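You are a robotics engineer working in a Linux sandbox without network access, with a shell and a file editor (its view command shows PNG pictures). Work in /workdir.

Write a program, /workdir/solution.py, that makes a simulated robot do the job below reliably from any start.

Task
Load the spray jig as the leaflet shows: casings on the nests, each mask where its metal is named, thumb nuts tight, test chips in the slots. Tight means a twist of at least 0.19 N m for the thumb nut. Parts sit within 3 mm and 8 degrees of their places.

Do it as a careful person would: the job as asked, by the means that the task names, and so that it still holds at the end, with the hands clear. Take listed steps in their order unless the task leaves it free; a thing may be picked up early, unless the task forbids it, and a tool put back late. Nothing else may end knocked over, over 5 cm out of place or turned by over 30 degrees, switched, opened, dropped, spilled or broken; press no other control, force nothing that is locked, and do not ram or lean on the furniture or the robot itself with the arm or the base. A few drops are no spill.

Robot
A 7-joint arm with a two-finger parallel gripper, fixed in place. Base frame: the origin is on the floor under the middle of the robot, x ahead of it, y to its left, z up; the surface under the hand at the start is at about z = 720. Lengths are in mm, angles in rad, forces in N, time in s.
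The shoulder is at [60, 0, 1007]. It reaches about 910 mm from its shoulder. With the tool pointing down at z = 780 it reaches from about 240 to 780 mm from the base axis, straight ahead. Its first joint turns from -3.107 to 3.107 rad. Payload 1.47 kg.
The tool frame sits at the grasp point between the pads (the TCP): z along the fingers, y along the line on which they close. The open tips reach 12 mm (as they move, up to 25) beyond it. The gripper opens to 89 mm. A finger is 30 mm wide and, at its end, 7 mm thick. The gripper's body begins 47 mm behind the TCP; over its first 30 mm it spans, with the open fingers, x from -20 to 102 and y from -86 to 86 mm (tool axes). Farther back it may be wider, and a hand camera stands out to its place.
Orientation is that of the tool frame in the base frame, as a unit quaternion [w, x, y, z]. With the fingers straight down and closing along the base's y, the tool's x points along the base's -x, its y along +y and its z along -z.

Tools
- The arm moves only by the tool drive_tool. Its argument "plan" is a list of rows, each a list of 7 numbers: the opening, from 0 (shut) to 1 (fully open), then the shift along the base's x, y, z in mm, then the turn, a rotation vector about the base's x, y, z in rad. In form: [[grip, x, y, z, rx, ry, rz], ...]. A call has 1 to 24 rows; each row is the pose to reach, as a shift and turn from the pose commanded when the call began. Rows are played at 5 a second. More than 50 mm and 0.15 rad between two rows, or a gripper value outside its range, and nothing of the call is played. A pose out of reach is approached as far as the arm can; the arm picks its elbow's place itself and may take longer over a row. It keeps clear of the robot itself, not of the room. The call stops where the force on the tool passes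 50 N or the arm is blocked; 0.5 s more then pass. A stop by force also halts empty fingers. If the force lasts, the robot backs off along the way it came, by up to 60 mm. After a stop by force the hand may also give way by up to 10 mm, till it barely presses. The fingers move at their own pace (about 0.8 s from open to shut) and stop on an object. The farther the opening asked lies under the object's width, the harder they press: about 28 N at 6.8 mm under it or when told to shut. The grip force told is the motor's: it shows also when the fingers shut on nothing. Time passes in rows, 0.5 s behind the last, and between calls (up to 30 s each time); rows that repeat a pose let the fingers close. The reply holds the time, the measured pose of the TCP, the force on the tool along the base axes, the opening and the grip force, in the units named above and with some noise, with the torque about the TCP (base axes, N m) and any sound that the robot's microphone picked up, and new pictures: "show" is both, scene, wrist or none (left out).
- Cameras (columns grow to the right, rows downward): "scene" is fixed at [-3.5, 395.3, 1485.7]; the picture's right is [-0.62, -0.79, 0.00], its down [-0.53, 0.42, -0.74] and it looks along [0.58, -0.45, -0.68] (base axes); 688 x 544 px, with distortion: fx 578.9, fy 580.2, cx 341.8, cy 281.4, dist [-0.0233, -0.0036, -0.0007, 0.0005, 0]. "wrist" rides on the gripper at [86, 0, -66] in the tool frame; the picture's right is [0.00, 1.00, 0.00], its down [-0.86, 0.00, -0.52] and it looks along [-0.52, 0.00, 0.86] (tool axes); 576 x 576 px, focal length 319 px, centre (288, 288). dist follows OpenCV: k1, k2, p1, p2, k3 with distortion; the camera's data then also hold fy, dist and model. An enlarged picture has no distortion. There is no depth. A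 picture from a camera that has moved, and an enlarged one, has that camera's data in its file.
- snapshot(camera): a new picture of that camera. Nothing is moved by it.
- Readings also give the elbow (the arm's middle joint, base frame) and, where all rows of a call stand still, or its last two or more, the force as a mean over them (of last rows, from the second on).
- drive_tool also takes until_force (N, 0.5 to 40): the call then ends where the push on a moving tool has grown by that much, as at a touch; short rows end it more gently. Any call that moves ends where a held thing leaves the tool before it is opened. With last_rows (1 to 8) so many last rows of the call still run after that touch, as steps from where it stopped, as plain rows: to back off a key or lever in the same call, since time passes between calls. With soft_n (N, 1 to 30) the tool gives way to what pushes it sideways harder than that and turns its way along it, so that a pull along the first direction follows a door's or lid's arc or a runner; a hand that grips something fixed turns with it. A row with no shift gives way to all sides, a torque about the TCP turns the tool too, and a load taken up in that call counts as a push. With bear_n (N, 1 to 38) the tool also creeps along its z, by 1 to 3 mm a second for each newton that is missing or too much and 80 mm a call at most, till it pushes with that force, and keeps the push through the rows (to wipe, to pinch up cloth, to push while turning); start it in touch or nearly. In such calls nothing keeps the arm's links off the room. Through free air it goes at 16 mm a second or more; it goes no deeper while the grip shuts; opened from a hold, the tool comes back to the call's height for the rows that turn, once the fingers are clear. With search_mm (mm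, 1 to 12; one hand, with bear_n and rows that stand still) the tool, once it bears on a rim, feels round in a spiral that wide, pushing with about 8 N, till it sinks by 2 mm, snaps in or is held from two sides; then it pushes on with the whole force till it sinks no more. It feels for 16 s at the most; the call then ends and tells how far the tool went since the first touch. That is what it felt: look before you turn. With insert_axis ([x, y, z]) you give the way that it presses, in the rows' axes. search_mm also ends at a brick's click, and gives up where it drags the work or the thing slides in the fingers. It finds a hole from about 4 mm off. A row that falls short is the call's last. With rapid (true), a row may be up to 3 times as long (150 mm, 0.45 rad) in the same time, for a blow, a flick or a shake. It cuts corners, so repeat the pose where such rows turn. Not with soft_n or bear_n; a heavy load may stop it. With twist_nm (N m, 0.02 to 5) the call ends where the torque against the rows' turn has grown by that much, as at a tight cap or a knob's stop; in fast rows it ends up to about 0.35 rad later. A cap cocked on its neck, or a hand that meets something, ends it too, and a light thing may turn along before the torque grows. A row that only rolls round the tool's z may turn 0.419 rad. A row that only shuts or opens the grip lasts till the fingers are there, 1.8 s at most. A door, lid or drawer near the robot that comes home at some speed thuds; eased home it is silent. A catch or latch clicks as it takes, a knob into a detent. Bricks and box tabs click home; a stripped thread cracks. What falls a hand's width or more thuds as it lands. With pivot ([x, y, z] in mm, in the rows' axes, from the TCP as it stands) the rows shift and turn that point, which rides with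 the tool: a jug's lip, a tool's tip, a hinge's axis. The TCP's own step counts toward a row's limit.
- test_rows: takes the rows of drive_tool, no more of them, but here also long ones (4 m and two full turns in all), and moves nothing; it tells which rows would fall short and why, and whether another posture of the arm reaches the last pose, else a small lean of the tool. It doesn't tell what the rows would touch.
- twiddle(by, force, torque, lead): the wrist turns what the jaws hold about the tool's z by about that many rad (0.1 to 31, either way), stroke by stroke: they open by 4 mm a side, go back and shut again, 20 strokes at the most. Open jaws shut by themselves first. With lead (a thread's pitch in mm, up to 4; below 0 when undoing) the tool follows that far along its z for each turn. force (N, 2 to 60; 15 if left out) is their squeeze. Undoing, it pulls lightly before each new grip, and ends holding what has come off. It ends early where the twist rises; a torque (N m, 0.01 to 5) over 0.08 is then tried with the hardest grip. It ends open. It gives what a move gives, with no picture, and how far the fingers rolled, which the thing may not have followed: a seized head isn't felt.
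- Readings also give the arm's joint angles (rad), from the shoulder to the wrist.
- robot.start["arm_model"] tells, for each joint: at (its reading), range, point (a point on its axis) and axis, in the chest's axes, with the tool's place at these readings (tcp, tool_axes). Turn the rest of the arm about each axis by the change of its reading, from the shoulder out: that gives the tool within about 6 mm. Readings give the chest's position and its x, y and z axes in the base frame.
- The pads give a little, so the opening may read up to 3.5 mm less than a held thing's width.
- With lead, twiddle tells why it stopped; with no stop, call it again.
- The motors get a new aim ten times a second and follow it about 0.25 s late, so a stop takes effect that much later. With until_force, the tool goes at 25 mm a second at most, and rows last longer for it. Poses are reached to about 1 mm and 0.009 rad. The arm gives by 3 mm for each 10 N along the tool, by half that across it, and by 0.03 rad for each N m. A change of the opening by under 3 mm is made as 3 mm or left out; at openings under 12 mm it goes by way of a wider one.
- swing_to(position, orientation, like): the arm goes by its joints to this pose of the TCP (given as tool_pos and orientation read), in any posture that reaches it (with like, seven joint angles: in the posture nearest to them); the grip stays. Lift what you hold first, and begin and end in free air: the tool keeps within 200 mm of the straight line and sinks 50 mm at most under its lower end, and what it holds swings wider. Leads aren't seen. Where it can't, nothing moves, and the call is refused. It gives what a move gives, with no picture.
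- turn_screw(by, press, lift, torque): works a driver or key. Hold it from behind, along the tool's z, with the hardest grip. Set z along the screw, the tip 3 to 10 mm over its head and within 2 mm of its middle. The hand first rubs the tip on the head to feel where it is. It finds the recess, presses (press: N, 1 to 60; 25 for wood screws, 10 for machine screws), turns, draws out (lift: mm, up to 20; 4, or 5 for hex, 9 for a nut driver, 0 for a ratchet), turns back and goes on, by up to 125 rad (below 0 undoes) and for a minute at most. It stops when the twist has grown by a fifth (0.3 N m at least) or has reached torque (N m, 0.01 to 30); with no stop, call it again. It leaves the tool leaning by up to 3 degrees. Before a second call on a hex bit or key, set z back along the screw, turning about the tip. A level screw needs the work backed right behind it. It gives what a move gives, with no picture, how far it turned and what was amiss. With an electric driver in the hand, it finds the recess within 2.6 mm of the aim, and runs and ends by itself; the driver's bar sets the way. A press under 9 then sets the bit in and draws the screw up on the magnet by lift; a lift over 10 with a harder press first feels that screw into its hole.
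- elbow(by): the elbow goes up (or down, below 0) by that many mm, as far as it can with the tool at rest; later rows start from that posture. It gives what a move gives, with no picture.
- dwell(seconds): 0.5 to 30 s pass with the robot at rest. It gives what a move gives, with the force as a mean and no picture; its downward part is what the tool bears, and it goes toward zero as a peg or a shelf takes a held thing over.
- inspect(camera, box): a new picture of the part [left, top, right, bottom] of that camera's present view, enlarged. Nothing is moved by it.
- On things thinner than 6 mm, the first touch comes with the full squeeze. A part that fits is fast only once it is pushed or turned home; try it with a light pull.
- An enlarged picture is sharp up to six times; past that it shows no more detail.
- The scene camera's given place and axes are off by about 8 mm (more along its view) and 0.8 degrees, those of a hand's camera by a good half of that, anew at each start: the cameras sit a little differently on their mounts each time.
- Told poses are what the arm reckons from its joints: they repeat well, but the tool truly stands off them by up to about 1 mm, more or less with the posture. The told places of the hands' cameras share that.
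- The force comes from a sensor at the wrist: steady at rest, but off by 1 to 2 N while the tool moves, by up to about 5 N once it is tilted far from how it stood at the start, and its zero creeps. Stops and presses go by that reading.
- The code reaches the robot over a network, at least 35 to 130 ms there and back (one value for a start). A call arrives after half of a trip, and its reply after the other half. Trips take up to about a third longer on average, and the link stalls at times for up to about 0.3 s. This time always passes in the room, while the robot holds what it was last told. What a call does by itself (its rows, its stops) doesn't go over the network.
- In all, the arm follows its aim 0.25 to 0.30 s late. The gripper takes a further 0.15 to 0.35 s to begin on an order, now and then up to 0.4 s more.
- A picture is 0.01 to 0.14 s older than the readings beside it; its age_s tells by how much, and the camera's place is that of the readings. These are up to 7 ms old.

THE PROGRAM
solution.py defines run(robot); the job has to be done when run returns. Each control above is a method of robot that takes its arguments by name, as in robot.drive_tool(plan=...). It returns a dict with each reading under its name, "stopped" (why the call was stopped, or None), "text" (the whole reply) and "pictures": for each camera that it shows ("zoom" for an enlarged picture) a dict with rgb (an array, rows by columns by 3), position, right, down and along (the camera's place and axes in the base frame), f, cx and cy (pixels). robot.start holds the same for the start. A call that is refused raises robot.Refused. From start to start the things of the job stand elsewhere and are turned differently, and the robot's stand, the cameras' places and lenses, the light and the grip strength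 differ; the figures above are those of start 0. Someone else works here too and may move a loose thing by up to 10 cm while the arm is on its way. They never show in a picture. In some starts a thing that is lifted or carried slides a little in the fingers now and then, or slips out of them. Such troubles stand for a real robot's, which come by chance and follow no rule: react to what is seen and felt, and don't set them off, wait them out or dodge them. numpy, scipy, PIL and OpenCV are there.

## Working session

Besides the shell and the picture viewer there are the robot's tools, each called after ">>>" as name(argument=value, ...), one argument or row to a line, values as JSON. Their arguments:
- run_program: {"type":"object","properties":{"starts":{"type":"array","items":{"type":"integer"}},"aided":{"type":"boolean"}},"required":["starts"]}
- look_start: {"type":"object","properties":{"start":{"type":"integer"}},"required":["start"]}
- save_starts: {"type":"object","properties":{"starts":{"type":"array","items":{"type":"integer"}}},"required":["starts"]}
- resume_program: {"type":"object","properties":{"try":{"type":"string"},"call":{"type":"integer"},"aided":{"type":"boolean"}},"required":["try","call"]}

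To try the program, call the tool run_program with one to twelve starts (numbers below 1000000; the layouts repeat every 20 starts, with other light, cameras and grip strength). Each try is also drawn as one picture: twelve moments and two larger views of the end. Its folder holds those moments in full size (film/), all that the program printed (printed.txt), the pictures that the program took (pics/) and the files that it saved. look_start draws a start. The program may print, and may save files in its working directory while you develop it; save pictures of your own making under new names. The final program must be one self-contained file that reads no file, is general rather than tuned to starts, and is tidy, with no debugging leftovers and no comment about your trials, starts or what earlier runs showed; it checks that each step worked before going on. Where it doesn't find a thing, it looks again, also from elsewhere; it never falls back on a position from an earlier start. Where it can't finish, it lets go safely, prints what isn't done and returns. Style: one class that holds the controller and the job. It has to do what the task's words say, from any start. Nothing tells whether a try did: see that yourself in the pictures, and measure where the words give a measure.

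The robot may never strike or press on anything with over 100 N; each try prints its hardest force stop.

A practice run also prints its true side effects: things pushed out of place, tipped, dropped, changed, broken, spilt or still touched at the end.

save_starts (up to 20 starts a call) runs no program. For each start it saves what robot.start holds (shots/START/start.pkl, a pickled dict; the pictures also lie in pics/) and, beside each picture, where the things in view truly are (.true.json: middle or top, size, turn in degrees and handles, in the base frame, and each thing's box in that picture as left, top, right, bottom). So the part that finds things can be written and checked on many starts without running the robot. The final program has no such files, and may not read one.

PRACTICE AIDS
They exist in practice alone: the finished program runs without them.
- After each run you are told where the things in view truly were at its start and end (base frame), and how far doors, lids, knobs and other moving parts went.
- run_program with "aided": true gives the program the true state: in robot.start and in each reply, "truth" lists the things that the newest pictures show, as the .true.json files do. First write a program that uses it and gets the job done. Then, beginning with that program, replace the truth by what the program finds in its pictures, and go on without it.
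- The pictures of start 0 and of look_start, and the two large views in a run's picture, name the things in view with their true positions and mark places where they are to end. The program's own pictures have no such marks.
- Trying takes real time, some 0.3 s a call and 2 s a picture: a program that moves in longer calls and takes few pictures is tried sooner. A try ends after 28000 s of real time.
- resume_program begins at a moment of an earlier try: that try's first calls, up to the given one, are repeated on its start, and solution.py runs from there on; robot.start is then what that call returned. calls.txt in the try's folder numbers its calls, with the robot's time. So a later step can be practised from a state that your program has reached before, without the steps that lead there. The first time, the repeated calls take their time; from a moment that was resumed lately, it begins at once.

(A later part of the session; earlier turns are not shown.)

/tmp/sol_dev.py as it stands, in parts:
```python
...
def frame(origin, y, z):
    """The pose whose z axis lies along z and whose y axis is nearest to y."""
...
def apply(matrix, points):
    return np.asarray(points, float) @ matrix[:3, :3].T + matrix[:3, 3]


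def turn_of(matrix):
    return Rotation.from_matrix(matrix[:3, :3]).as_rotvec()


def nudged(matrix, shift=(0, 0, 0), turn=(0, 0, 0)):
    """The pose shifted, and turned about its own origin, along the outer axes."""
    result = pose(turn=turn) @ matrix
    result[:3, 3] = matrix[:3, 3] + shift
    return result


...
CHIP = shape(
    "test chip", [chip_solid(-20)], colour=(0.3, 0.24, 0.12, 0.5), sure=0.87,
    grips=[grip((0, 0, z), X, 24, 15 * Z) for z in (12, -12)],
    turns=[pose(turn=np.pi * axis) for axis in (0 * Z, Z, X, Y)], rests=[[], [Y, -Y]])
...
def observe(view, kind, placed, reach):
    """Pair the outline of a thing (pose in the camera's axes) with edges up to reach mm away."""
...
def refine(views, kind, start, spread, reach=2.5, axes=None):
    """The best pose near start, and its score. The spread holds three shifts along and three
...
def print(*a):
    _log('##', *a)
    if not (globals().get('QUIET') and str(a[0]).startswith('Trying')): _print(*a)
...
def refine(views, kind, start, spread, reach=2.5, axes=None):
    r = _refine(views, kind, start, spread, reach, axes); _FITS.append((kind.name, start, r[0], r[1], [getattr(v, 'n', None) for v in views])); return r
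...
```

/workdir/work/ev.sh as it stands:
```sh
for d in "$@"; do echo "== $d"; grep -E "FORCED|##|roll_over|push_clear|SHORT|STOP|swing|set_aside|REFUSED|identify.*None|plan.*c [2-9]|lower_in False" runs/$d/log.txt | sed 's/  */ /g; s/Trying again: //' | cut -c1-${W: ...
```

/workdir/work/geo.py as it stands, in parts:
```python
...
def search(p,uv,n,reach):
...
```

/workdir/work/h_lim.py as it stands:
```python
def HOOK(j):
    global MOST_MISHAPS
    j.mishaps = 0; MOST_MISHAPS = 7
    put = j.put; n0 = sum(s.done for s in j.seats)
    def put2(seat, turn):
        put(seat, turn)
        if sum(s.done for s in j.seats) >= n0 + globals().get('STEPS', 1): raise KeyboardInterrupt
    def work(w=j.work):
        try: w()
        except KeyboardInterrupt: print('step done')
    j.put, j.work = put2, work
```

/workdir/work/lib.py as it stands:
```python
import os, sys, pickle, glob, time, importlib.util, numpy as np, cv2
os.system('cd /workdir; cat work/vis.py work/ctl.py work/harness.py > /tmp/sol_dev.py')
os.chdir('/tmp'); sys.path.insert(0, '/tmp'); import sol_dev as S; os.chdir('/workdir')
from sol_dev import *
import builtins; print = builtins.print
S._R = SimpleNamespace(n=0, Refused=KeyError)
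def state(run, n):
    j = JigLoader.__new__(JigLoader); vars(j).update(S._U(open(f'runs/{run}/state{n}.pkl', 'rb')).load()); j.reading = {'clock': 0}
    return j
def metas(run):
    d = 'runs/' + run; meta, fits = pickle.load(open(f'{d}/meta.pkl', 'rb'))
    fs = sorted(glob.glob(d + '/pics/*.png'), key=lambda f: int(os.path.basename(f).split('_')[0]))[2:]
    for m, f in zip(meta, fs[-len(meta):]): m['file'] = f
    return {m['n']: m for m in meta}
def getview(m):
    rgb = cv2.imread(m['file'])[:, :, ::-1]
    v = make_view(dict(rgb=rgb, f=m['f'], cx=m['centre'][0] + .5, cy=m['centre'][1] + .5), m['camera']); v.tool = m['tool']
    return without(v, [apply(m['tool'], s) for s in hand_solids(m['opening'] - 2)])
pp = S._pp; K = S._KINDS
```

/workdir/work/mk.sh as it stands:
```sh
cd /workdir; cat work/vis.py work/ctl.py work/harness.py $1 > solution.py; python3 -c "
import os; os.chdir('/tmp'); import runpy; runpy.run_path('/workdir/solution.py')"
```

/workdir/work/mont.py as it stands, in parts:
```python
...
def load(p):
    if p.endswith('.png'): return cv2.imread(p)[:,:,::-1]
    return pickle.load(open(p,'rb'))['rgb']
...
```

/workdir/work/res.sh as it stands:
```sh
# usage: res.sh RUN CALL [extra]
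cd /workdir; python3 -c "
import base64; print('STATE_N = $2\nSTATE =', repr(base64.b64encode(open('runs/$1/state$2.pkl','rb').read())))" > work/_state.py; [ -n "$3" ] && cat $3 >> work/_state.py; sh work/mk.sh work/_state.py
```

```bash
cd /workdir; W=200 sh work/ev.sh 038_start125; sh work/res.sh 037_start123 281 work/h_lim.py
```

```text
== 038_start125
1483/659 drive SHORT [-0. -0.85 -6.9 0.12 0.46 -0.46] [-0.297, 0.476, -0.178, 2.058, 0.14, 0.621, -0.562] [0.3, 0.8, 0.3] clock: 1483.3 | tool_pos: [518.9, -234.5, 762.4] | orientation: [0.0, 1.0, -0.
1483/659 push_clear [ 544.9 -232. 737.6 -90. 0. 89.5] [ 518.9 -234.5 762.4 180. 0.1 -0.5]
## the test chip had to be pushed clear to be gripped
1516/672 drive SHORT [-0.1 -0.45 -6.6 0.12 0.23 0. ] [-0.325, 0.471, -0.148, 2.065, 0.117, 0.614, -0.546] [0.2, 0.9, 0.1] clock: 1515.8 | tool_pos: [518.4, -232.3, 762.4] | orientation: [-0.001, 1.0, 
1516/672 push_clear [ 544.6 -232.2 737.7 90. 0. -93.3] [ 518.4 -232.3 762.4 -179.9 0. -0.3]
## the test chip had to be pushed clear to be gripped
1549/685 drive SHORT [-0.7 0.21 -5.4 -0. 0. -0. ] [-0.346, 0.473, -0.126, 2.054, 0.098, 0.616, -0.536] [0.1, 1.0, 0.6] clock: 1548.9 | tool_pos: [521.6, -233.9, 763.6] | orientation: [0.001, 1.0, 0.0,
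1549/685 push_clear [ 546. -231.2 738.6 90. -0. -93.7] [ 521.6 -233.9 763.6 179.9 -0.2 0. ]
## the test chip had to be pushed clear to be gripped
1581/698 drive SHORT [ 0.1 -1.13 -7. -0.34 0. 0. ] [-0.363, 0.469, -0.113, 2.063, 0.087, 0.613, -0.532] [0.2, 0.9, 0.2] clock: 1581.4 | tool_pos: [517.5, -235.9, 762.1] | orientation: [0.0, 1.0, -0.00
1581/698 push_clear [ 544.3 -232.9 737.4 90. 0. 86.3] [ 517.5 -235.9 762.1 -180. 0. -0.3]
## the test chip had to be pushed clear to be gripped
1614/711 drive SHORT [-0.8 -0.07 -6.7 -0. 0. 0. ] [-0.379, 0.469, -0.098, 2.063, 0.084, 0.611, -0.532] [0.2, 0.8, 0.5] clock: 1613.8 | tool_pos: [518.6, -235.4, 762.2] | orientation: [-0.001, 1.0, -0.
1614/711 push_clear [ 544.8 -232.1 737.7 90. -0. 86.1] [ 518.6 -235.4 762.2 -179.9 -0.2 -0.1]
## the test chip had to be pushed clear to be gripped
1647/724 drive SHORT [ 0.1 -0.82 -6.8 0. 0.11 0. ] [-0.387, 0.469, -0.089, 2.059, 0.073, 0.611, -0.52] [0.2, 1.0, 0.2] clock: 1647.3 | tool_pos: [518.9, -236.0, 762.4] | orientation: [0.0, 1.0, -0.003
1647/724 push_clear [ 545. -233.2 737.4 -90. 0. 85.3] [ 518.9 -236. 762.4 -180. -0.1 -0.3]
## the test chip had to be pushed clear to be gripped
1679/737 drive SHORT [-0.1 -0.11 -6.7 -0.11 0. 0. ] [-0.386, 0.469, -0.089, 2.059, 0.063, 0.616, -0.515] [0.1, 1.0, 0.4] clock: 1679.2 | tool_pos: [518.6, -235.3, 762.8] | orientation: [0.002, 1.0, -0
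1679/737 push_clear [ 545.1 -232.9 737.4 90. 0. -95.1] [ 518.6 -235.3 762.8 179.8 0.1 -0.1]
## the test chip had to be pushed clear to be gripped
1712/750 drive SHORT [-0. -0.41 -6.2 -0.11 0. 0. ] [-0.398, 0.475, -0.086, 2.051, 0.07, 0.618, -0.525] [0.4, 1.0, -0.1] clock: 1711.7 | tool_pos: [519.0, -239.8, 763.0] | orientation: [0.0, 1.0, -0.00
1712/750 push_clear [ 545.1 -233.5 737.6 90. -0. 84.3] [ 519. -239.8 763. -180. 0. -0.2]
## the test chip had to be pushed clear to be gripped
## Giving up: the test chip had to be pushed clear to be gripped
## Not done: test chip, test chip
```

>>> resume_program(
  try="037_start123",
  call=281,
)

```text
start 123: the program ran to its end; ended at 913 s after 238 calls; force stops 0; side effects: none; picture: runs/039_start123/film.png
truly, at the start (base frame, mm): white casing middle [725.0, 290.0, 735.0], turned -82.0 degrees; white casing middle [725.0, 220.0, 735.0], turned -100.0 degrees; white casing middle [655.0, 290.0, 735.0], turned -87.0 degrees; white casing middle [655.0, 220.0, 735.0], turned 82.0 degrees; white casing middle [585.0, 290.0, 735.0], turned 95.0 degrees; white casing middle [585.0, 220.0, 735.0], turned 86.0 degrees; brass spray mask middle [665.0, -402.0, 739.0], turned -88.0 degrees; steel spray mask middle [665.0, -487.0, 739.0], turned -92.0 degrees; copper spray mask middle [665.0, -317.0, 739.0], turned -89.0 degrees; test chip middle [510.0, 280.0, 751.0], turned -90.0 degrees; test chip middle [510.0, 230.0, 751.0], turned -90.0 degrees; thumb nut middle [540.0, -315.0, 736.0], turned -90.0 degrees; thumb nut middle [540.0, -377.0, 736.0], turned -90.0 degrees; thumb nut middle [540.0, -439.0, 736.0], turned -90.0 degrees; spray jig board middle [625.0, -95.0, 733.0], turned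 -90.0 degrees; spray jig middle [625.0, -105.0, 747.0], turned -90.0 degrees
truly, at the end (base frame, mm): white casing middle [725.0, 290.0, 735.0], turned -82.0 degrees; white casing middle [725.0, 220.0, 735.0], turned -100.0 degrees; white casing middle [655.0, 290.0, 735.0], turned -87.0 degrees; white casing middle [654.0, 219.0, 735.0], turned 81.0 degrees; white casing middle [585.0, 290.0, 735.0], turned 95.0 degrees; white casing middle [585.0, 220.0, 735.0], turned 86.0 degrees; brass spray mask middle [630.0, -20.0, 749.0], turned -90.0 degrees; steel spray mask middle [630.0, -105.0, 749.0], turned -90.0 degrees; copper spray mask middle [630.0, -191.0, 749.0], turned -90.0 degrees; test chip middle [625.0, 96.0, 729.0], turned -2.0 degrees; test chip middle [630.0, -242.0, 760.0], turned -180.0 degrees; thumb nut middle [540.0, -315.0, 736.0], turned -90.0 degrees; thumb nut middle [540.0, -377.0, 736.0], turned -90.0 degrees; thumb nut middle [540.0, -439.0, 736.0], turned -90.0 degrees; spray jig middle [625.0, -105.0, 747.0], turned -90.0 degrees; spray jig board middle [625.0, -95.0, 733.0], turned -90.0 degrees
Trying again: the test chip had to be pushed clear to be gripped
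Trying again: the test chip was set down to be gripped anew
Trying again: the test chip does not go into its place
Trying again: the fingers met something beside the test chip
Trying again: the fingers did not close on the test chip
Trying again: the fingers did not close on the test chip
Trying again: the fingers did not close on the test chip
Trying again: the fingers did not close on the test chip
Giving up: the fingers did not close on the test chip
Not done: test chip
```

```bash
cd /workdir; W=200 sh work/ev.sh 039_start123
```

```text
== 039_start123
559/288 push_clear [ 552.2 -153.9 747.4 -90.5 -54.3 -89.8] [ 556.4 -148.5 762.4 179.8 -0.1 -0.2]
## the test chip had to be pushed clear to be gripped
## the test chip was set down to be gripped anew
629/329 plan test chip [ 495.9 -237.9 728. -90. 0. -59.2] -> [629.6 31.6 758.6 180. 0. -0. ] c 4.3 24 [ 0. 0. -12.] in [-7.7 0. 38.1] head/lean [(0.54, 1.2), (1.57, -0.37)]
656/349 lower_in False [ 0.29 -0.17 15.85] [0.6, -0.2, 0.6]
661/355 lower_in False [-0.02 0.74 16.25] [0.1, 0.1, 0.6]
666/361 lower_in False [ 0.2 0.23 15.92] [0.5, -0.1, 0.5]
671/367 lower_in False [-0.34 -0. 16.29] [0.7, 0.1, 0.5]
675/373 lower_in False [ 0.65 -0.08 16.11] [0.2, 0.0, 0.4]
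680/379 lower_in False [ 0.37 0.36 15.56] [0.3, 0.2, 0.2]
685/385 lower_in False [-0.38 -0.2 15.22] [0.7, 0.0, 0.4]
689/391 lower_in False [ 0.14 0.03 15.48] [0.3, 0.2, 0.6]
694/397 lower_in False [ 0.15 0.61 15.7 ] [0.5, 0.0, 0.3]
699/403 lower_in False [ 0.54 -0.28 15.69] [0.7, -0.2, 0.4]
## the test chip does not go into its place
712/414 set_aside [624.2 119.5 748.7 179.6 -0.1 -0.1]
737/426 plan test chip [623.5 95.5 728. 90. 0. -1.3] -> [629.2 32.3 758.5 180. 0. 0.1] c 4.8 24 [ 0. 0. -12.] in [-6.8 -0. 36.7] head/lean [(-1.59, 1.12), (-1.57, -0.45)]
## the fingers met something beside the test chip
756/437 swing [1.058, 1.063, -0.944, 1.134, -0.26, 1.642, 1.902] -> [-0.103, -0.04, -0.106, 2.197, 0.087, 0.695, -0.267]
774/445 plan test chip [623.6 95.7 728. 90. 0. -1.3] -> [629.8 31.5 758.4 180. 0. -0.1] c 4.8 24 [ 0. 0. -12.] in [-6.8 0. 36.7] head/lean [(-1.59, 1.12), (-1.57, -0.45)]
## the fingers did not close on the test chip
811/464 plan test chip [623.6 95.6 728. -90. -0. 178.7] -> [ 629.4 31.7 758.2 180. 0. -180. ] c 4.8 24 [ 0. 0. -12.] in [-6.8 0. 36.7] head/lean [(-1.59, 1.12), (-1.57, -0.45)]
## the fingers did not close on the test chip
834/477 swing [1.0, 1.014, -0.82, 1.115, -0.354, 1.676, 1.95] -> [-0.155, -0.04, -0.054, 2.197, 0.096, 0.695, -0.278]
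850/485 plan test chip [623.6 95.8 728. 90. -0. -1.2] -> [629.5 32. 758.5 180. 0. -0. ] c 4.9 24 [ 0. 0. -12.] in [-6.8 -0. 36.7] head/lean [(-1.59, 1.12), (-1.57, -0.45)]
## the fingers did not close on the test chip
888/504 swing [0.152, -0.159, 0.014, 2.424, -0.014, 0.422, 0.028] -> [-0.253, -0.044, 0.044, 2.199, 0.099, 0.693, -0.274]
890/506 plan test chip [623.6 95.6 728. 90. -0. -1.3] -> [629.2 32. 758.4 180. 0. -0. ] c 4.9 24 [ 0. 0. -12.] in [-6.8 0. 36.7] head/lean [(-1.59, 1.12), (-1.57, -0.45)]
## the fingers did not close on the test chip
## Giving up: the fingers did not close on the test chip
912/518 swing [1.014, 1.026, -0.859, 1.124, -0.323, 1.663, 1.932] -> [-0.134, -0.042, -0.079, 2.197, 0.096, 0.696, -0.279]
## Not done: test chip
```

```bash
cd /workdir; sed -n 1,200p runs/039_start123/log.txt | grep -v "sits\|^@" | sed 's/  */ /g' | cut -c1-170 | sed -n '18,48p'; echo ...; grep -v "sits\|^@" runs/039_start123/log.txt | sed 's/  */ /g' | cut -c1-170 | grep -A3 "737/426 plan\|774/445 plan\|811/464 plan" | cut -c1-120; cd work;  python3 - <<'E' 2>/dev/null
from lib import *
M = metas('039_start123'); ks = [n for n in sorted(M) if 330 <= n <= 360] ; print(ks)
ims = [cv2.resize(cv2.imread(M[n]['file']), (576, 576)) for n in ks[:3] + [ks[4]] + [min(k for k in M if k > 426), min(k for k in M if k > 445)]]
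cv2.imwrite('work/v.png', np.vstack([np.hstack(ims[:3]), np.hstack(ims[3:])]))
E
```

```text
621/327 identify test chip [ 495. -239. 737.] [ 496.1 -238. 729.4 -88.8 0. -59.3] [1. 0.99]
621/327 laid_to_rest [ 495.9 -237.9 728. -90. 0. -59.2] [0.98 1. ]
621/327 search_near test chip True (array([ 495.9, -237.9, 728. , -90. , 0. , -59.2]), False)
629/329 follow [ 0.53 -0.54 -0.09 0. 0. 0.18] [0.93 0.93]
629/329 check_jig [-0.536, 0.033, 0.335, 2.48, 0.389, 0.206, -0.565]
629/329 plan test chip [ 495.9 -237.9 728. -90. 0. -59.2] -> [629.6 31.6 758.6 180. 0. -0. ] c 4.3 24 [ 0. 0. -12.] in [-7.7 0. 38.1] head/lean [(0.54, 1.2), (1.57, -0.37
633/332 see_again [ 0.86 0.75 0. -0. 0. 0.03] [1. 1.]
637/335 feel_to [ 0.04 -0. 5.26] [0.5, -0.2, 0.8]
640/337 pick op 24.1 23.5 err [-1.41 0. 0.46 -0.42 -0.21 0.03]
653/345 see_in_hand [ 3.54 -0.96 -2.14 -0.8 -5.14 -2.06] [1. 0.72 0.99 0.74 0.99]
653/346 follow [ 0.08 -0.43 0.12 0. 0. 0.12] [0.69 0.71]
656/349 feel_to [ 0.29 -0.17 18.35] [0.6, -0.2, 0.6]
656/349 lower_in False [ 0.29 -0.17 15.85] [0.6, -0.2, 0.6]
657/351 see_in_hand [ 0.27 -0.02 -0.68 -0.25 2.13 -0.87] [0.99 0.98 0.98 0.99 0.99 0.99]
657/352 follow [-0.27 0.45 0.15 0. 0. -0.01] [0.8 0.81]
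661/355 feel_to [-0.02 0.74 18.75] [0.1, 0.1, 0.6]
661/355 lower_in False [-0.02 0.74 16.25] [0.1, 0.1, 0.6]
662/357 see_in_hand [ 0.01 0.02 -0.01 -0.09 0.05 -0.28] [0.99 0.97 0.98 0.99 0.94 0.99]
662/358 follow [-0.05 0. 0.05 0. 0. 0.01] [0.74 0.74]
666/361 feel_to [ 0.2 0.23 18.42] [0.5, -0.1, 0.5]
666/361 lower_in False [ 0.2 0.23 15.92] [0.5, -0.1, 0.5]
667/363 see_in_hand [-0.16 -0.01 0.03 0.19 -0.77 0.58] [1. 0.99 0.96 0.99 0.98 1. ]
667/364 follow [ 0.19 -0.27 0.04 0. 0. 0.01] [0.77 0.77]
671/367 feel_to [-0.34 -0. 18.79] [0.7, 0.1, 0.5]
671/367 lower_in False [-0.34 -0. 16.29] [0.7, 0.1, 0.5]
672/369 see_in_hand [ 0.34 0.03 -0.04 -0.3 1.61 -0.98] [0.98 0.98 0.73 0.99 0.99 0.98]
672/370 follow [ 0.26 -0.05 0.07 0. 0. 0.05] [0.75 0.77]
675/373 feel_to [ 0.65 -0.08 18.61] [0.2, 0.0, 0.4]
675/373 lower_in False [ 0.65 -0.08 16.11] [0.2, 0.0, 0.4]
676/375 see_in_hand [ 0.57 0.01 -0.12 -0.21 2.76 -0.64] [0.95 0.74 0.99 0.99 0.98 0.95]
676/376 follow [-0.16 0.17 0.08 0. 0. 0.06] [0.8 0.8]
...
737/426 plan test chip [623.5 95.5 728. 90. 0. -1.3] -> [629.2 32.3 758.5 180. 0. 0.1] c 4.8 24 [ 0. 0. -12.] in [-6.8 -
743/429 see_again [ 0.67 -1.19 0. 0. -0. 0.04] [0.99 0.99]
747/432 feel_to [1.45 0.91 9.31] [1.7, 0.4, 1.0]
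## Trying again: the fingers met something beside the test chip
--
774/445 plan test chip [623.6 95.7 728. 90. 0. -1.3] -> [629.8 31.5 758.4 180. 0. -0.1] c 4.8 24 [ 0. 0. -12.] in [-6.8 
780/448 see_again [ 0.71 -1.06 0. -0. 0. 0.08] [1. 1.]
783/450 feel_to [0.49 0.16 1.01] [1.0, 0.2, 0.0]
785/451 feel_to [0.99 0.46 9.11] [0.7, 0.1, 1.1]
--
811/464 plan test chip [623.6 95.6 728. -90. -0. 178.7] -> [ 629.4 31.7 758.2 180. 0. -180. ] c 4.8 24 [ 0. 0. -12.] in 
817/467 see_again [ 0.43 -1.14 0. -0. -0. -0.13] [1. 1.]
821/470 feel_to [0.81 0.34 9.11] [0.1, -0.6, 1.6]
## Trying again: the fingers did not close on the test chip
[332, 345, 346, 351, 352, 357, 358]
```

View /workdir/work/v.png

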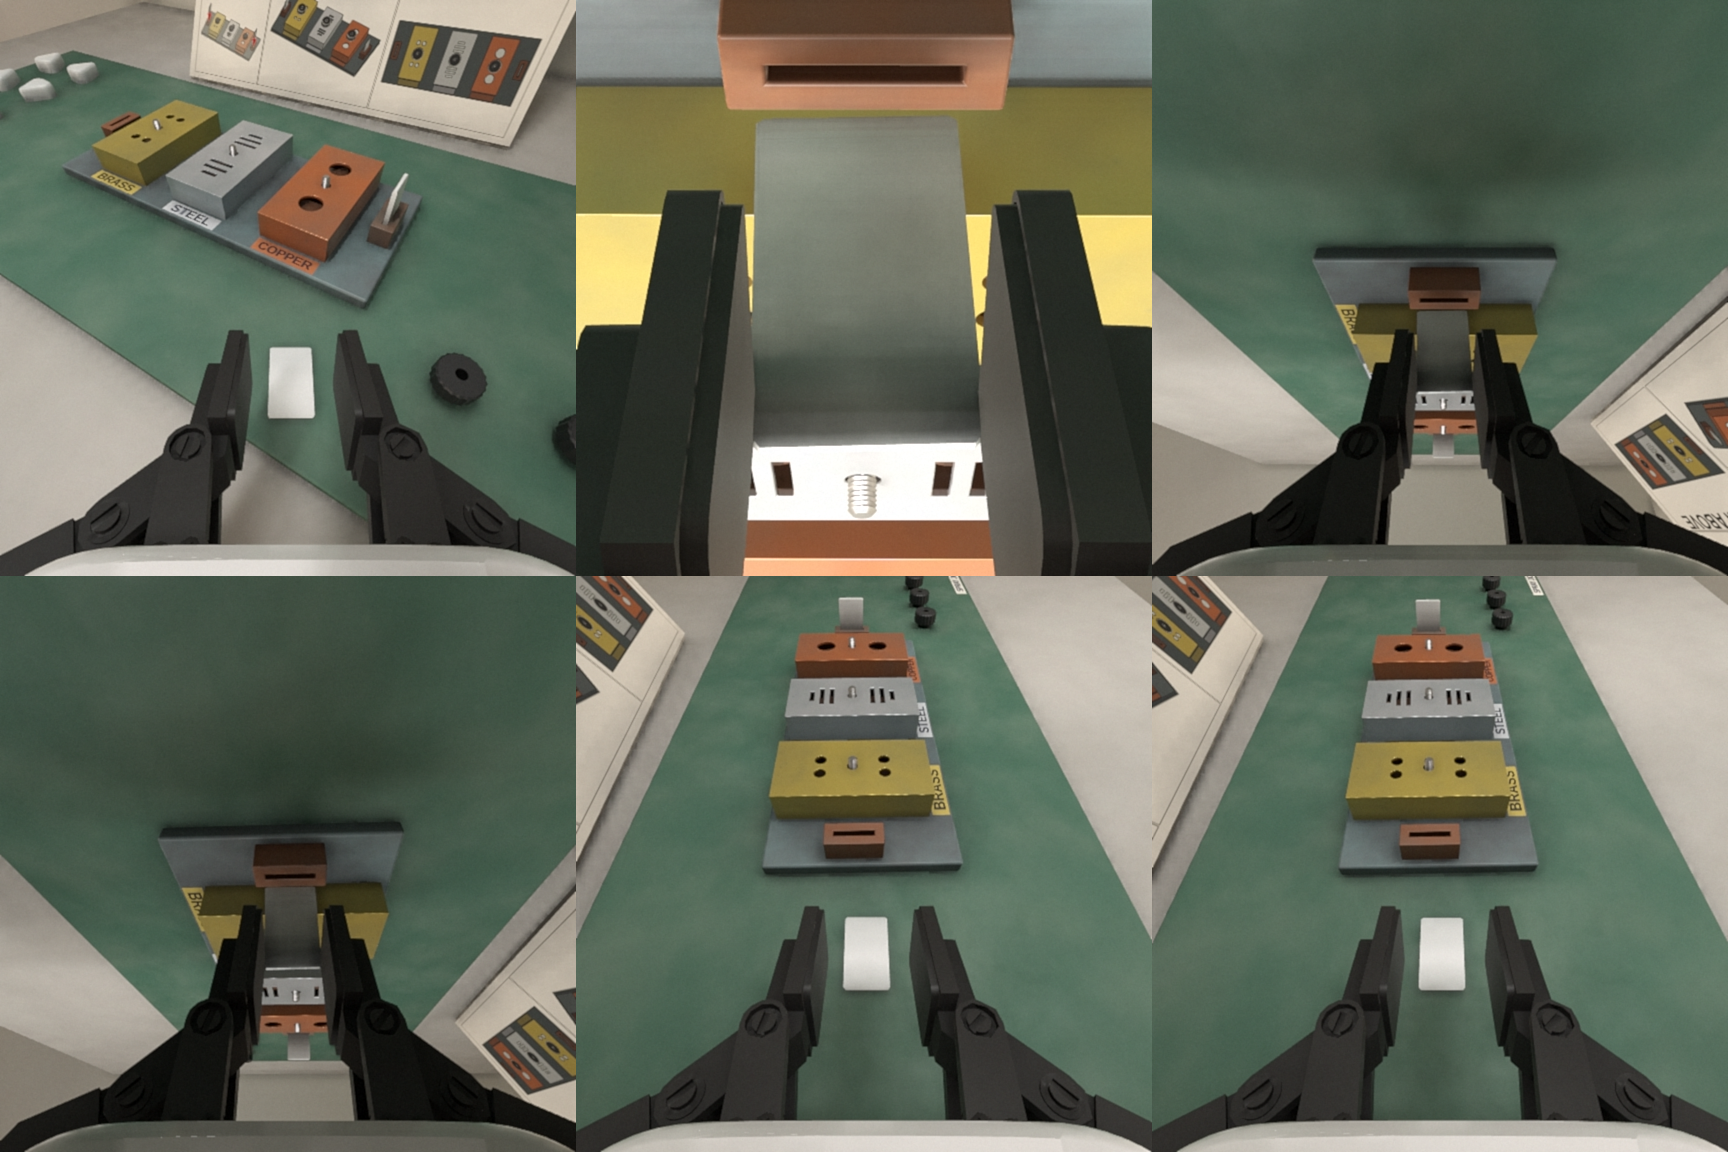

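```bash
cd /workdir; python3 - <<'E'
import glob, re
for f in sorted(glob.glob('runs/02[3-9]*/log.txt') + glob.glob('runs/03*/log.txt')):
    seq = None
    for l in list(open(f)) + [' plan x [']:
        if ' plan ' in l:
            if seq and seq[1] and (len(seq[1]) > 1 or abs(float(seq[0])) > 0.2): print(f[5:-8], 'lean', seq[0], seq[1])
            seq = None
            m = re.search(r'plan test chip .*-> \[\s*6[23]\d\.\d* +\S+ +7[56]\d.*, (\S+)\)\]', l)
            if m: seq = (m.group(1), [])
        m = re.search(r'lower_in (\w+) \[(.*?)\]', l)
        if m and seq: seq[1].append(round(float(m.group(2).split()[2]), 1))
E
```

```text
025_start100 lean -0.33 [12.8, 14.2, 14.9, 13.3, 0.4]
025_start100 lean -0.77 [13.2, 14.7, 15.2, 15.9, 13.4, 14.7, 14.6, 2.7]
027_start16 lean -0.0 [13.9, 13.6, 13.6, 13.4, 13.4, 13.3, 13.1, 13.5, 13.0, 13.3]
027_start16 lean -0.77 [13.5, 14.3, 13.4, 13.4, 12.8, 13.0, 13.1, 13.5, 14.5, 13.1]
027_start34 lean -0.0 [14.5, 14.2, 14.0, 13.5, 13.9, 13.8, 13.5, 13.5, 13.1, 13.2]
028_start16 lean 1.09 [-1.4]
037_start123 lean -0.37 [15.6, 3.1]
037_start126 lean -0.37 [15.2, 13.9, 14.9, 15.6, 14.9, 14.4, 15.4, 14.9, 15.5, 15.1]
037_start126 lean -0.45 [0.4]
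037_start126 lean -0.37 [14.6, 14.6, 14.5, 14.4, 2.9]
037_start127 lean -0.37 [-0.1]
037_start127 lean 0.78 [15.3, 16.3, 13.5, 8.8]
037_start127 lean -0.37 [13.7, 13.4, -0.5]
039_start123 lean -0.37 [15.8, 16.2, 15.9, 16.3, 16.1, 15.6, 15.2, 15.5, 15.7, 15.7]
```

```bash
cd /workdir; for r in 027_start34 027_start16 037_start126; do echo == $r; grep -v "sits\|^@" runs/$r/log.txt | sed 's/  */ /g' | cut -c1-130 | awk '/plan test chip/{c=1;buf=""} c{buf=buf"\n"$0} /does not go/{print buf; exit}' | grep -v feel_to | head -14; done
```

```text
== 027_start34

1169/490 plan test chip [509.5 280.2 750.1 0. 0. 89.4] -> [631.9 32.3 759. 0. 0. 179.4] w 24 [ 0. 0. 12.] in [ 0. 0. 28.9] head/le
1174/493 see_again [ 0.23 -0.14 0. 0. 0. 0.13] [0.99 0.99]
1180/498 pick op 23.9 22.3 err [ 0.04 0. -0.14 0.12 0.23 0.06]
1190/506 see_in_hand [-0.15 0.02 -0.8 0. -0.7 0.11] [0.89 0.86 0.45 0.94 0.9 0.94]
1190/507 follow [ 0.84 -0.38 0.26 0. 0. 0.19] [0.6]
1194/510 lower_in False [ 0.51 0.31 14.48] [0.1, -0.2, 0.5]
1195/512 see_in_hand [ 0.01 -0.01 -0. 0. 0.04 -0.04] [0.89 0.79 0.86 0.94 0.9 0.94]
1195/513 follow [-0.08 0.04 0.19 0. 0. -0.06] [0.59]
1199/516 lower_in False [ 0.14 -0.13 14.19] [0.1, -0.2, 0.7]
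1200/518 see_in_hand [-0. 0.01 0.01 -0. -0.01 0.02] [0.89 0.79 0.85 0.9 0.94 0.94]
1200/519 follow [0.59 0.44 0.21 0. 0. 0.15] [0.58]
1204/522 lower_in False [ 0.52 -0.28 13.97] [0.3, -0.2, 0.5]
1205/524 see_in_hand [ 0. -0. -0.01 0. 0.02 -0.08] [0.89 0.77 0.74 0.94 0.9 0.94]
== 027_start16

1089/408 plan test chip [510.6 280.7 750.7 0. 0. 89.8] -> [633. 32.2 760.1 0. 0. 179.4] w 24 [ 0. 0. 12.] in [ 0. 0. 28.9] head/le
1094/411 see_again [-0.22 0.16 0. 0. 0. 0.41] [0.96 0.96]
1101/416 pick op 24.1 18.8 err [-0.45 0. -0.15 -0.11 -0.23 0.05]
1112/424 see_in_hand [-0.03 -0.15 -0.46 0. -0.13 0.54] [0.92 0.77 0.94 0.92 0.91 0.94]
1112/425 follow [ 0.01 0.6 0.2 0. 0. -0.03] [0.59]
1116/428 lower_in False [ 0.42 0.61 13.9 ] [-0.3, 0.3, 0.5]
1117/430 see_in_hand [ 0.01 0. 0.01 -0. 0.03 -0.03] [0.92 0.85 0.94 0.92 0.92 0.94]
1117/431 follow [-0.37 -0.09 0.17 0. 0. 0.02] [0.61]
1121/434 lower_in False [-0.07 0.19 13.62] [-0.2, 0.3, 0.5]
1122/436 see_in_hand [-0. -0. -0. 0. -0. 0.01] [0.92 0.84 0.92 0.92 0.78 0.94]
1122/437 follow [ 0.33 0.2 0.07 0. 0. -0.06] [0.6]
1126/440 lower_in False [ 0.56 -0.2 13.55] [0.1, 0.4, 0.4]
1127/442 see_in_hand [-0. 0. 0.01 0. -0.01 0.01] [0.92 0.79 0.94 0.92 0.91 0.94]
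== 037_start126

444/244 plan test chip [ 496.4 -249.2 728.8 -90. -0. -60. ] -> [ 630.3 -241.9 759.1 -180. 0. -180. ] c 4.2 24 [ 0. 0. -12.] in [-7
449/247 see_again [ 1.14 0.25 0. -0. -0. -0.23] [0.99 0.99]
456/252 pick op 24.0 20.8 err [-1.58 0. 0.61 -0.15 -0.07 0.05]
468/259 see_in_hand [ 3.11 -0.85 -1.63 -0.89 -4.24 -2.29] [1. 0.99 1. 0.91 0.8 ]
468/260 follow [0.14 1.07 0.16 0. 0. 0.04] [0.63 0.63]
472/263 lower_in False [ 0.39 -0.33 15.25] [0.0, 0.0, 1.1]
473/265 see_in_hand [ 0.1 0.01 -0.6 -0.22 1.31 -0.71] [1. 0.99 0.97 0.73 0.99 1. ]
473/266 follow [-0.01 -0.35 0.18 0. 0. -0.04] [0.87 0.88]
477/269 lower_in False [-0.12 -0.53 13.89] [0.1, 0.1, 0.7]
478/271 see_in_hand [-0.08 0. 0.58 0.16 -1.22 0.48] [1. 0.85 1. 1. 1. 1. ]
478/272 follow [ 0.39 0.04 0.14 0. 0. -0.09] [0.87 0.87]
481/275 lower_in False [ 0.35 0.19 14.87] [-0.2, 0.3, 1.1]
482/277 see_in_hand [ 0.11 0.03 -0.61 -0.09 1.37 -0.29] [1. 1. 0.89 0.99 1. 1. ]
```

```bash
cd /workdir/work; cat > t23.py <<'E'
from lib import *
import re
for run in sys.argv[1:]:
    meta, fits = pickle.load(open(f'runs/{run}/meta.pkl', 'rb')); M = metas(run); last = None
    for n in sorted(M):
        m = M[n]
        if not m['zoom']: continue
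        F = [f for f in fits if f[4] == [n] and f[0] == 'test chip']
        if not F: continue
        exp = F[0][1]; inside = inv(m['tool']) @ exp
        if last and n - last < 8: last = n; continue
        last = n
        v = getview(m); best = max(F, key=lambda f: f[3])[2]; across = m['tool'][:3, 1]
        axes = frame(m['tool'][:3, 3] + 17 * m['tool'][:3, 2], across, exp[:3, 2] * -np.sign(exp[2, 2]))
        out = f'{run[-3:]} {n} lean {np.arcsin(m["tool"][2, 0]):.2f} in {inside[:3, 3].round(0)}'
        for sp in ((2, 1, 2, 0, .08, .05), (2, 1, 2, .03, .08, .05), (2, 1, 2, .03, .08, 0)):
            f = best
            f0 = nudged(exp, (best - exp)[:3, 3], across * (turn_of(best @ inv(exp)) @ across))
            for r in (2, 1.5): f0, s = refine([v], CHIP, f0, sp, r, axes)
            o = observe(v, CHIP, inv(v.camera) @ f0, 0.6); w = o.weight * (abs(o.gap) < .5)
            d = inv(axes) @ f0 @ inv(exp) @ axes
            end = apply(inv(axes) @ f0, (0, 0, -20 * np.sign(exp[2, 2])))
            out += ' | end %5.1f %5.1f r %5.1f %5.1f %5.1f e%.2f' % (*end[:2], *np.degrees(turn_of(d)), np.sqrt((w * o.gap ** 2).sum() / w.sum()))
        print(out)
E
python3 t23.py 039_start123 037_start126 037_start127 037_start123 027_start33 027_start32 027_start29 2>/dev/null | sed 's/\. /  /g'
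```

```text
123 313 lean -0.00 in [12   0  25.] | end   6.9  -0.2 r  -0.0   2.4   0.8 e0.06 | end   6.9  -0.1 r  -0.1   2.4   0.9 e0.06 | end   7.0  -0.4 r   0.4   2.4   0.0 e0.07
123 345 lean -0.37 in [-9   0  39.] | end -13.2  -1.1 r  -0.1  -5.9  -2.5 e0.13 | end -14.7  -1.3 r   1.3  -4.3  -0.4 e0.03 | end -14.7  -1.3 r   1.4  -4.2  -0.1 e0.03
126 175 lean 0.00 in [12  -0  25.] | end  -5.4  -0.3 r  -0.0   2.2   0.8 e0.07 | end  -5.4  -0.3 r   0.1   2.2   0.7 e0.07 | end  -5.3  -0.3 r   0.4   2.2   0.0 e0.07
126 228 lean -0.00 in [12  -0  24.] | end  -5.8  -0.3 r  -0.0   2.1   0.3 e0.04 | end  -5.8  -0.3 r   0.0   2.1   0.3 e0.04 | end  -5.8  -0.3 r   0.2   2.1   0.0 e0.04
126 259 lean -0.37 in [-9   0  39.] | end -13.9  -0.8 r  -0.1  -5.0  -2.7 e0.13 | end -14.9  -1.2 r   1.4  -3.5  -0.3 e0.05 | end -15.0  -1.2 r   1.4  -3.5  -0.1 e0.06
126 357 lean -0.45 in [-8   0  37.] | end -15.1  -0.2 r  -0.0  -1.2   0.2 e0.04 | end -15.1  -0.2 r  -0.1  -1.2   0.1 e0.04 | end -15.0  -0.2 r  -0.1  -1.2  -0.0 e0.04
126 521 lean -0.00 in [12  -0  24.] | end  -6.7  -0.2 r   0.0   2.3  -0.2 e0.07 | end  -6.7  -0.2 r  -0.0   2.3  -0.2 e0.07 | end  -6.7  -0.2 r  -0.1   2.3  -0.0 e0.07
126 553 lean -0.37 in [-9   0  39.] | end -14.3  -0.6 r   0.0  -0.5  -1.0 e0.09 | end -14.5  -0.8 r   1.0  -0.1   0.9 e0.04 | end -14.5  -0.8 r   0.8  -0.1   0.0 e0.05
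127 215 lean -0.00 in [ 5   0  24.] | end  -6.9   0.1 r   0.0   0.9  -0.3 e0.07 | end  -6.9   0.1 r  -0.2   0.9  -0.0 e0.06 | end  -6.9   0.1 r  -0.2   0.9  -0.0 e0.07
127 284 lean 0.00 in [11   0  24.] | end   6.3   0.1 r  -0.0   0.9   0.6 e0.07 | end   6.3   0.0 r   0.1   0.9   0.5 e0.07 | end   6.3  -0.1 r   0.3   0.9   0.0 e0.07
127 315 lean -0.37 in [-9  -0  39.] | end -15.5   0.0 r   0.0  -2.8   0.1 e0.03 | end -15.4   0.0 r  -0.0  -2.8   0.1 e0.03 | end -15.4   0.0 r  -0.1  -2.8  -0.0 e0.03
127 371 lean 0.78 in [ 4  -0  29.] | end  16.1  -0.5 r  -0.0   5.4   0.2 e0.01 | end  16.1  -0.1 r  -0.3   5.4   0.2 e0.02 | end  16.1  -0.6 r   0.8   5.4   0.0 e0.02
127 398 lean 0.90 in [-0   1  32.] | end  15.1   1.3 r  -0.1   4.1   0.9 e0.03 | end  19.4   1.0 r   0.3  11.1   0.9 e0.00 | end  15.0  -0.9 r   2.6   4.1   0.4 e0.02
127 435 lean -0.37 in [-9   0  39.] | end -15.4   0.1 r  -0.0  -2.9  -0.0 e0.04 | end -15.5   0.1 r  -0.1  -2.9  -0.3 e0.04 | end -15.5   0.1 r  -0.1  -2.9  -0.0 e0.04
123 152 lean -0.37 in [-10    0   39.] | end -14.6  -0.5 r  -0.0  -3.7  -1.7 e0.05 | end -15.0  -0.6 r   0.5  -3.2  -0.9 e0.04 | end -15.2  -0.6 r   0.8  -3.0  -0.0 e0.05
t33 409 lean 0.00 in [-0   0  30.] | end   1.0  -0.1 r   0.0  -1.4   0.8 e0.02 | end   1.0  -0.2 r   0.3  -1.4   1.1 e0.02 | end   1.2  -0.1 r  -0.5  -1.6   0.0 e0.04
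t33 432 lean 0.00 in [ 0   0  29.] | end   0.8  -0.1 r  -0.0  -1.2  -0.2 e0.02 | end   0.7  -0.1 r   0.2  -1.2   0.0 e0.02 | end   0.7  -0.1 r   0.2  -1.2  -0.0 e0.02
t32 408 lean -0.00 in [-0   0  28.] | end   0.5   0.1 r   0.0  -1.2   0.5 e0.02 | end   0.5   0.1 r   0.2  -1.2   0.6 e0.02 | end   0.5   0.1 r  -0.4  -1.2   0.0 e0.03
t32 431 lean -0.00 in [ 0   0  29.] | end   0.6   0.1 r  -0.0  -1.2  -0.1 e0.02 | end   0.6   0.1 r  -0.0  -1.2  -0.1 e0.02 | end   0.6   0.1 r   0.1  -1.2  -0.0 e0.02
t29 406 lean -0.00 in [ 0  -0  30.] | end   0.8   0.3 r  -0.0  -1.1  -0.3 e0.02 | end   0.8   0.3 r  -0.2  -1.2  -0.5 e0.02 | end   0.8   0.3 r   0.2  -1.2  -0.0 e0.02
t29 429 lean 0.00 in [-0   0  29.] | end   0.9   0.0 r  -0.0  -1.3  -0.3 e0.02 | end   0.8  -0.0 r   0.6  -1.3   0.2 e0.03 | end   0.8   0.0 r   0.4  -1.3  -0.0 e0.03
```

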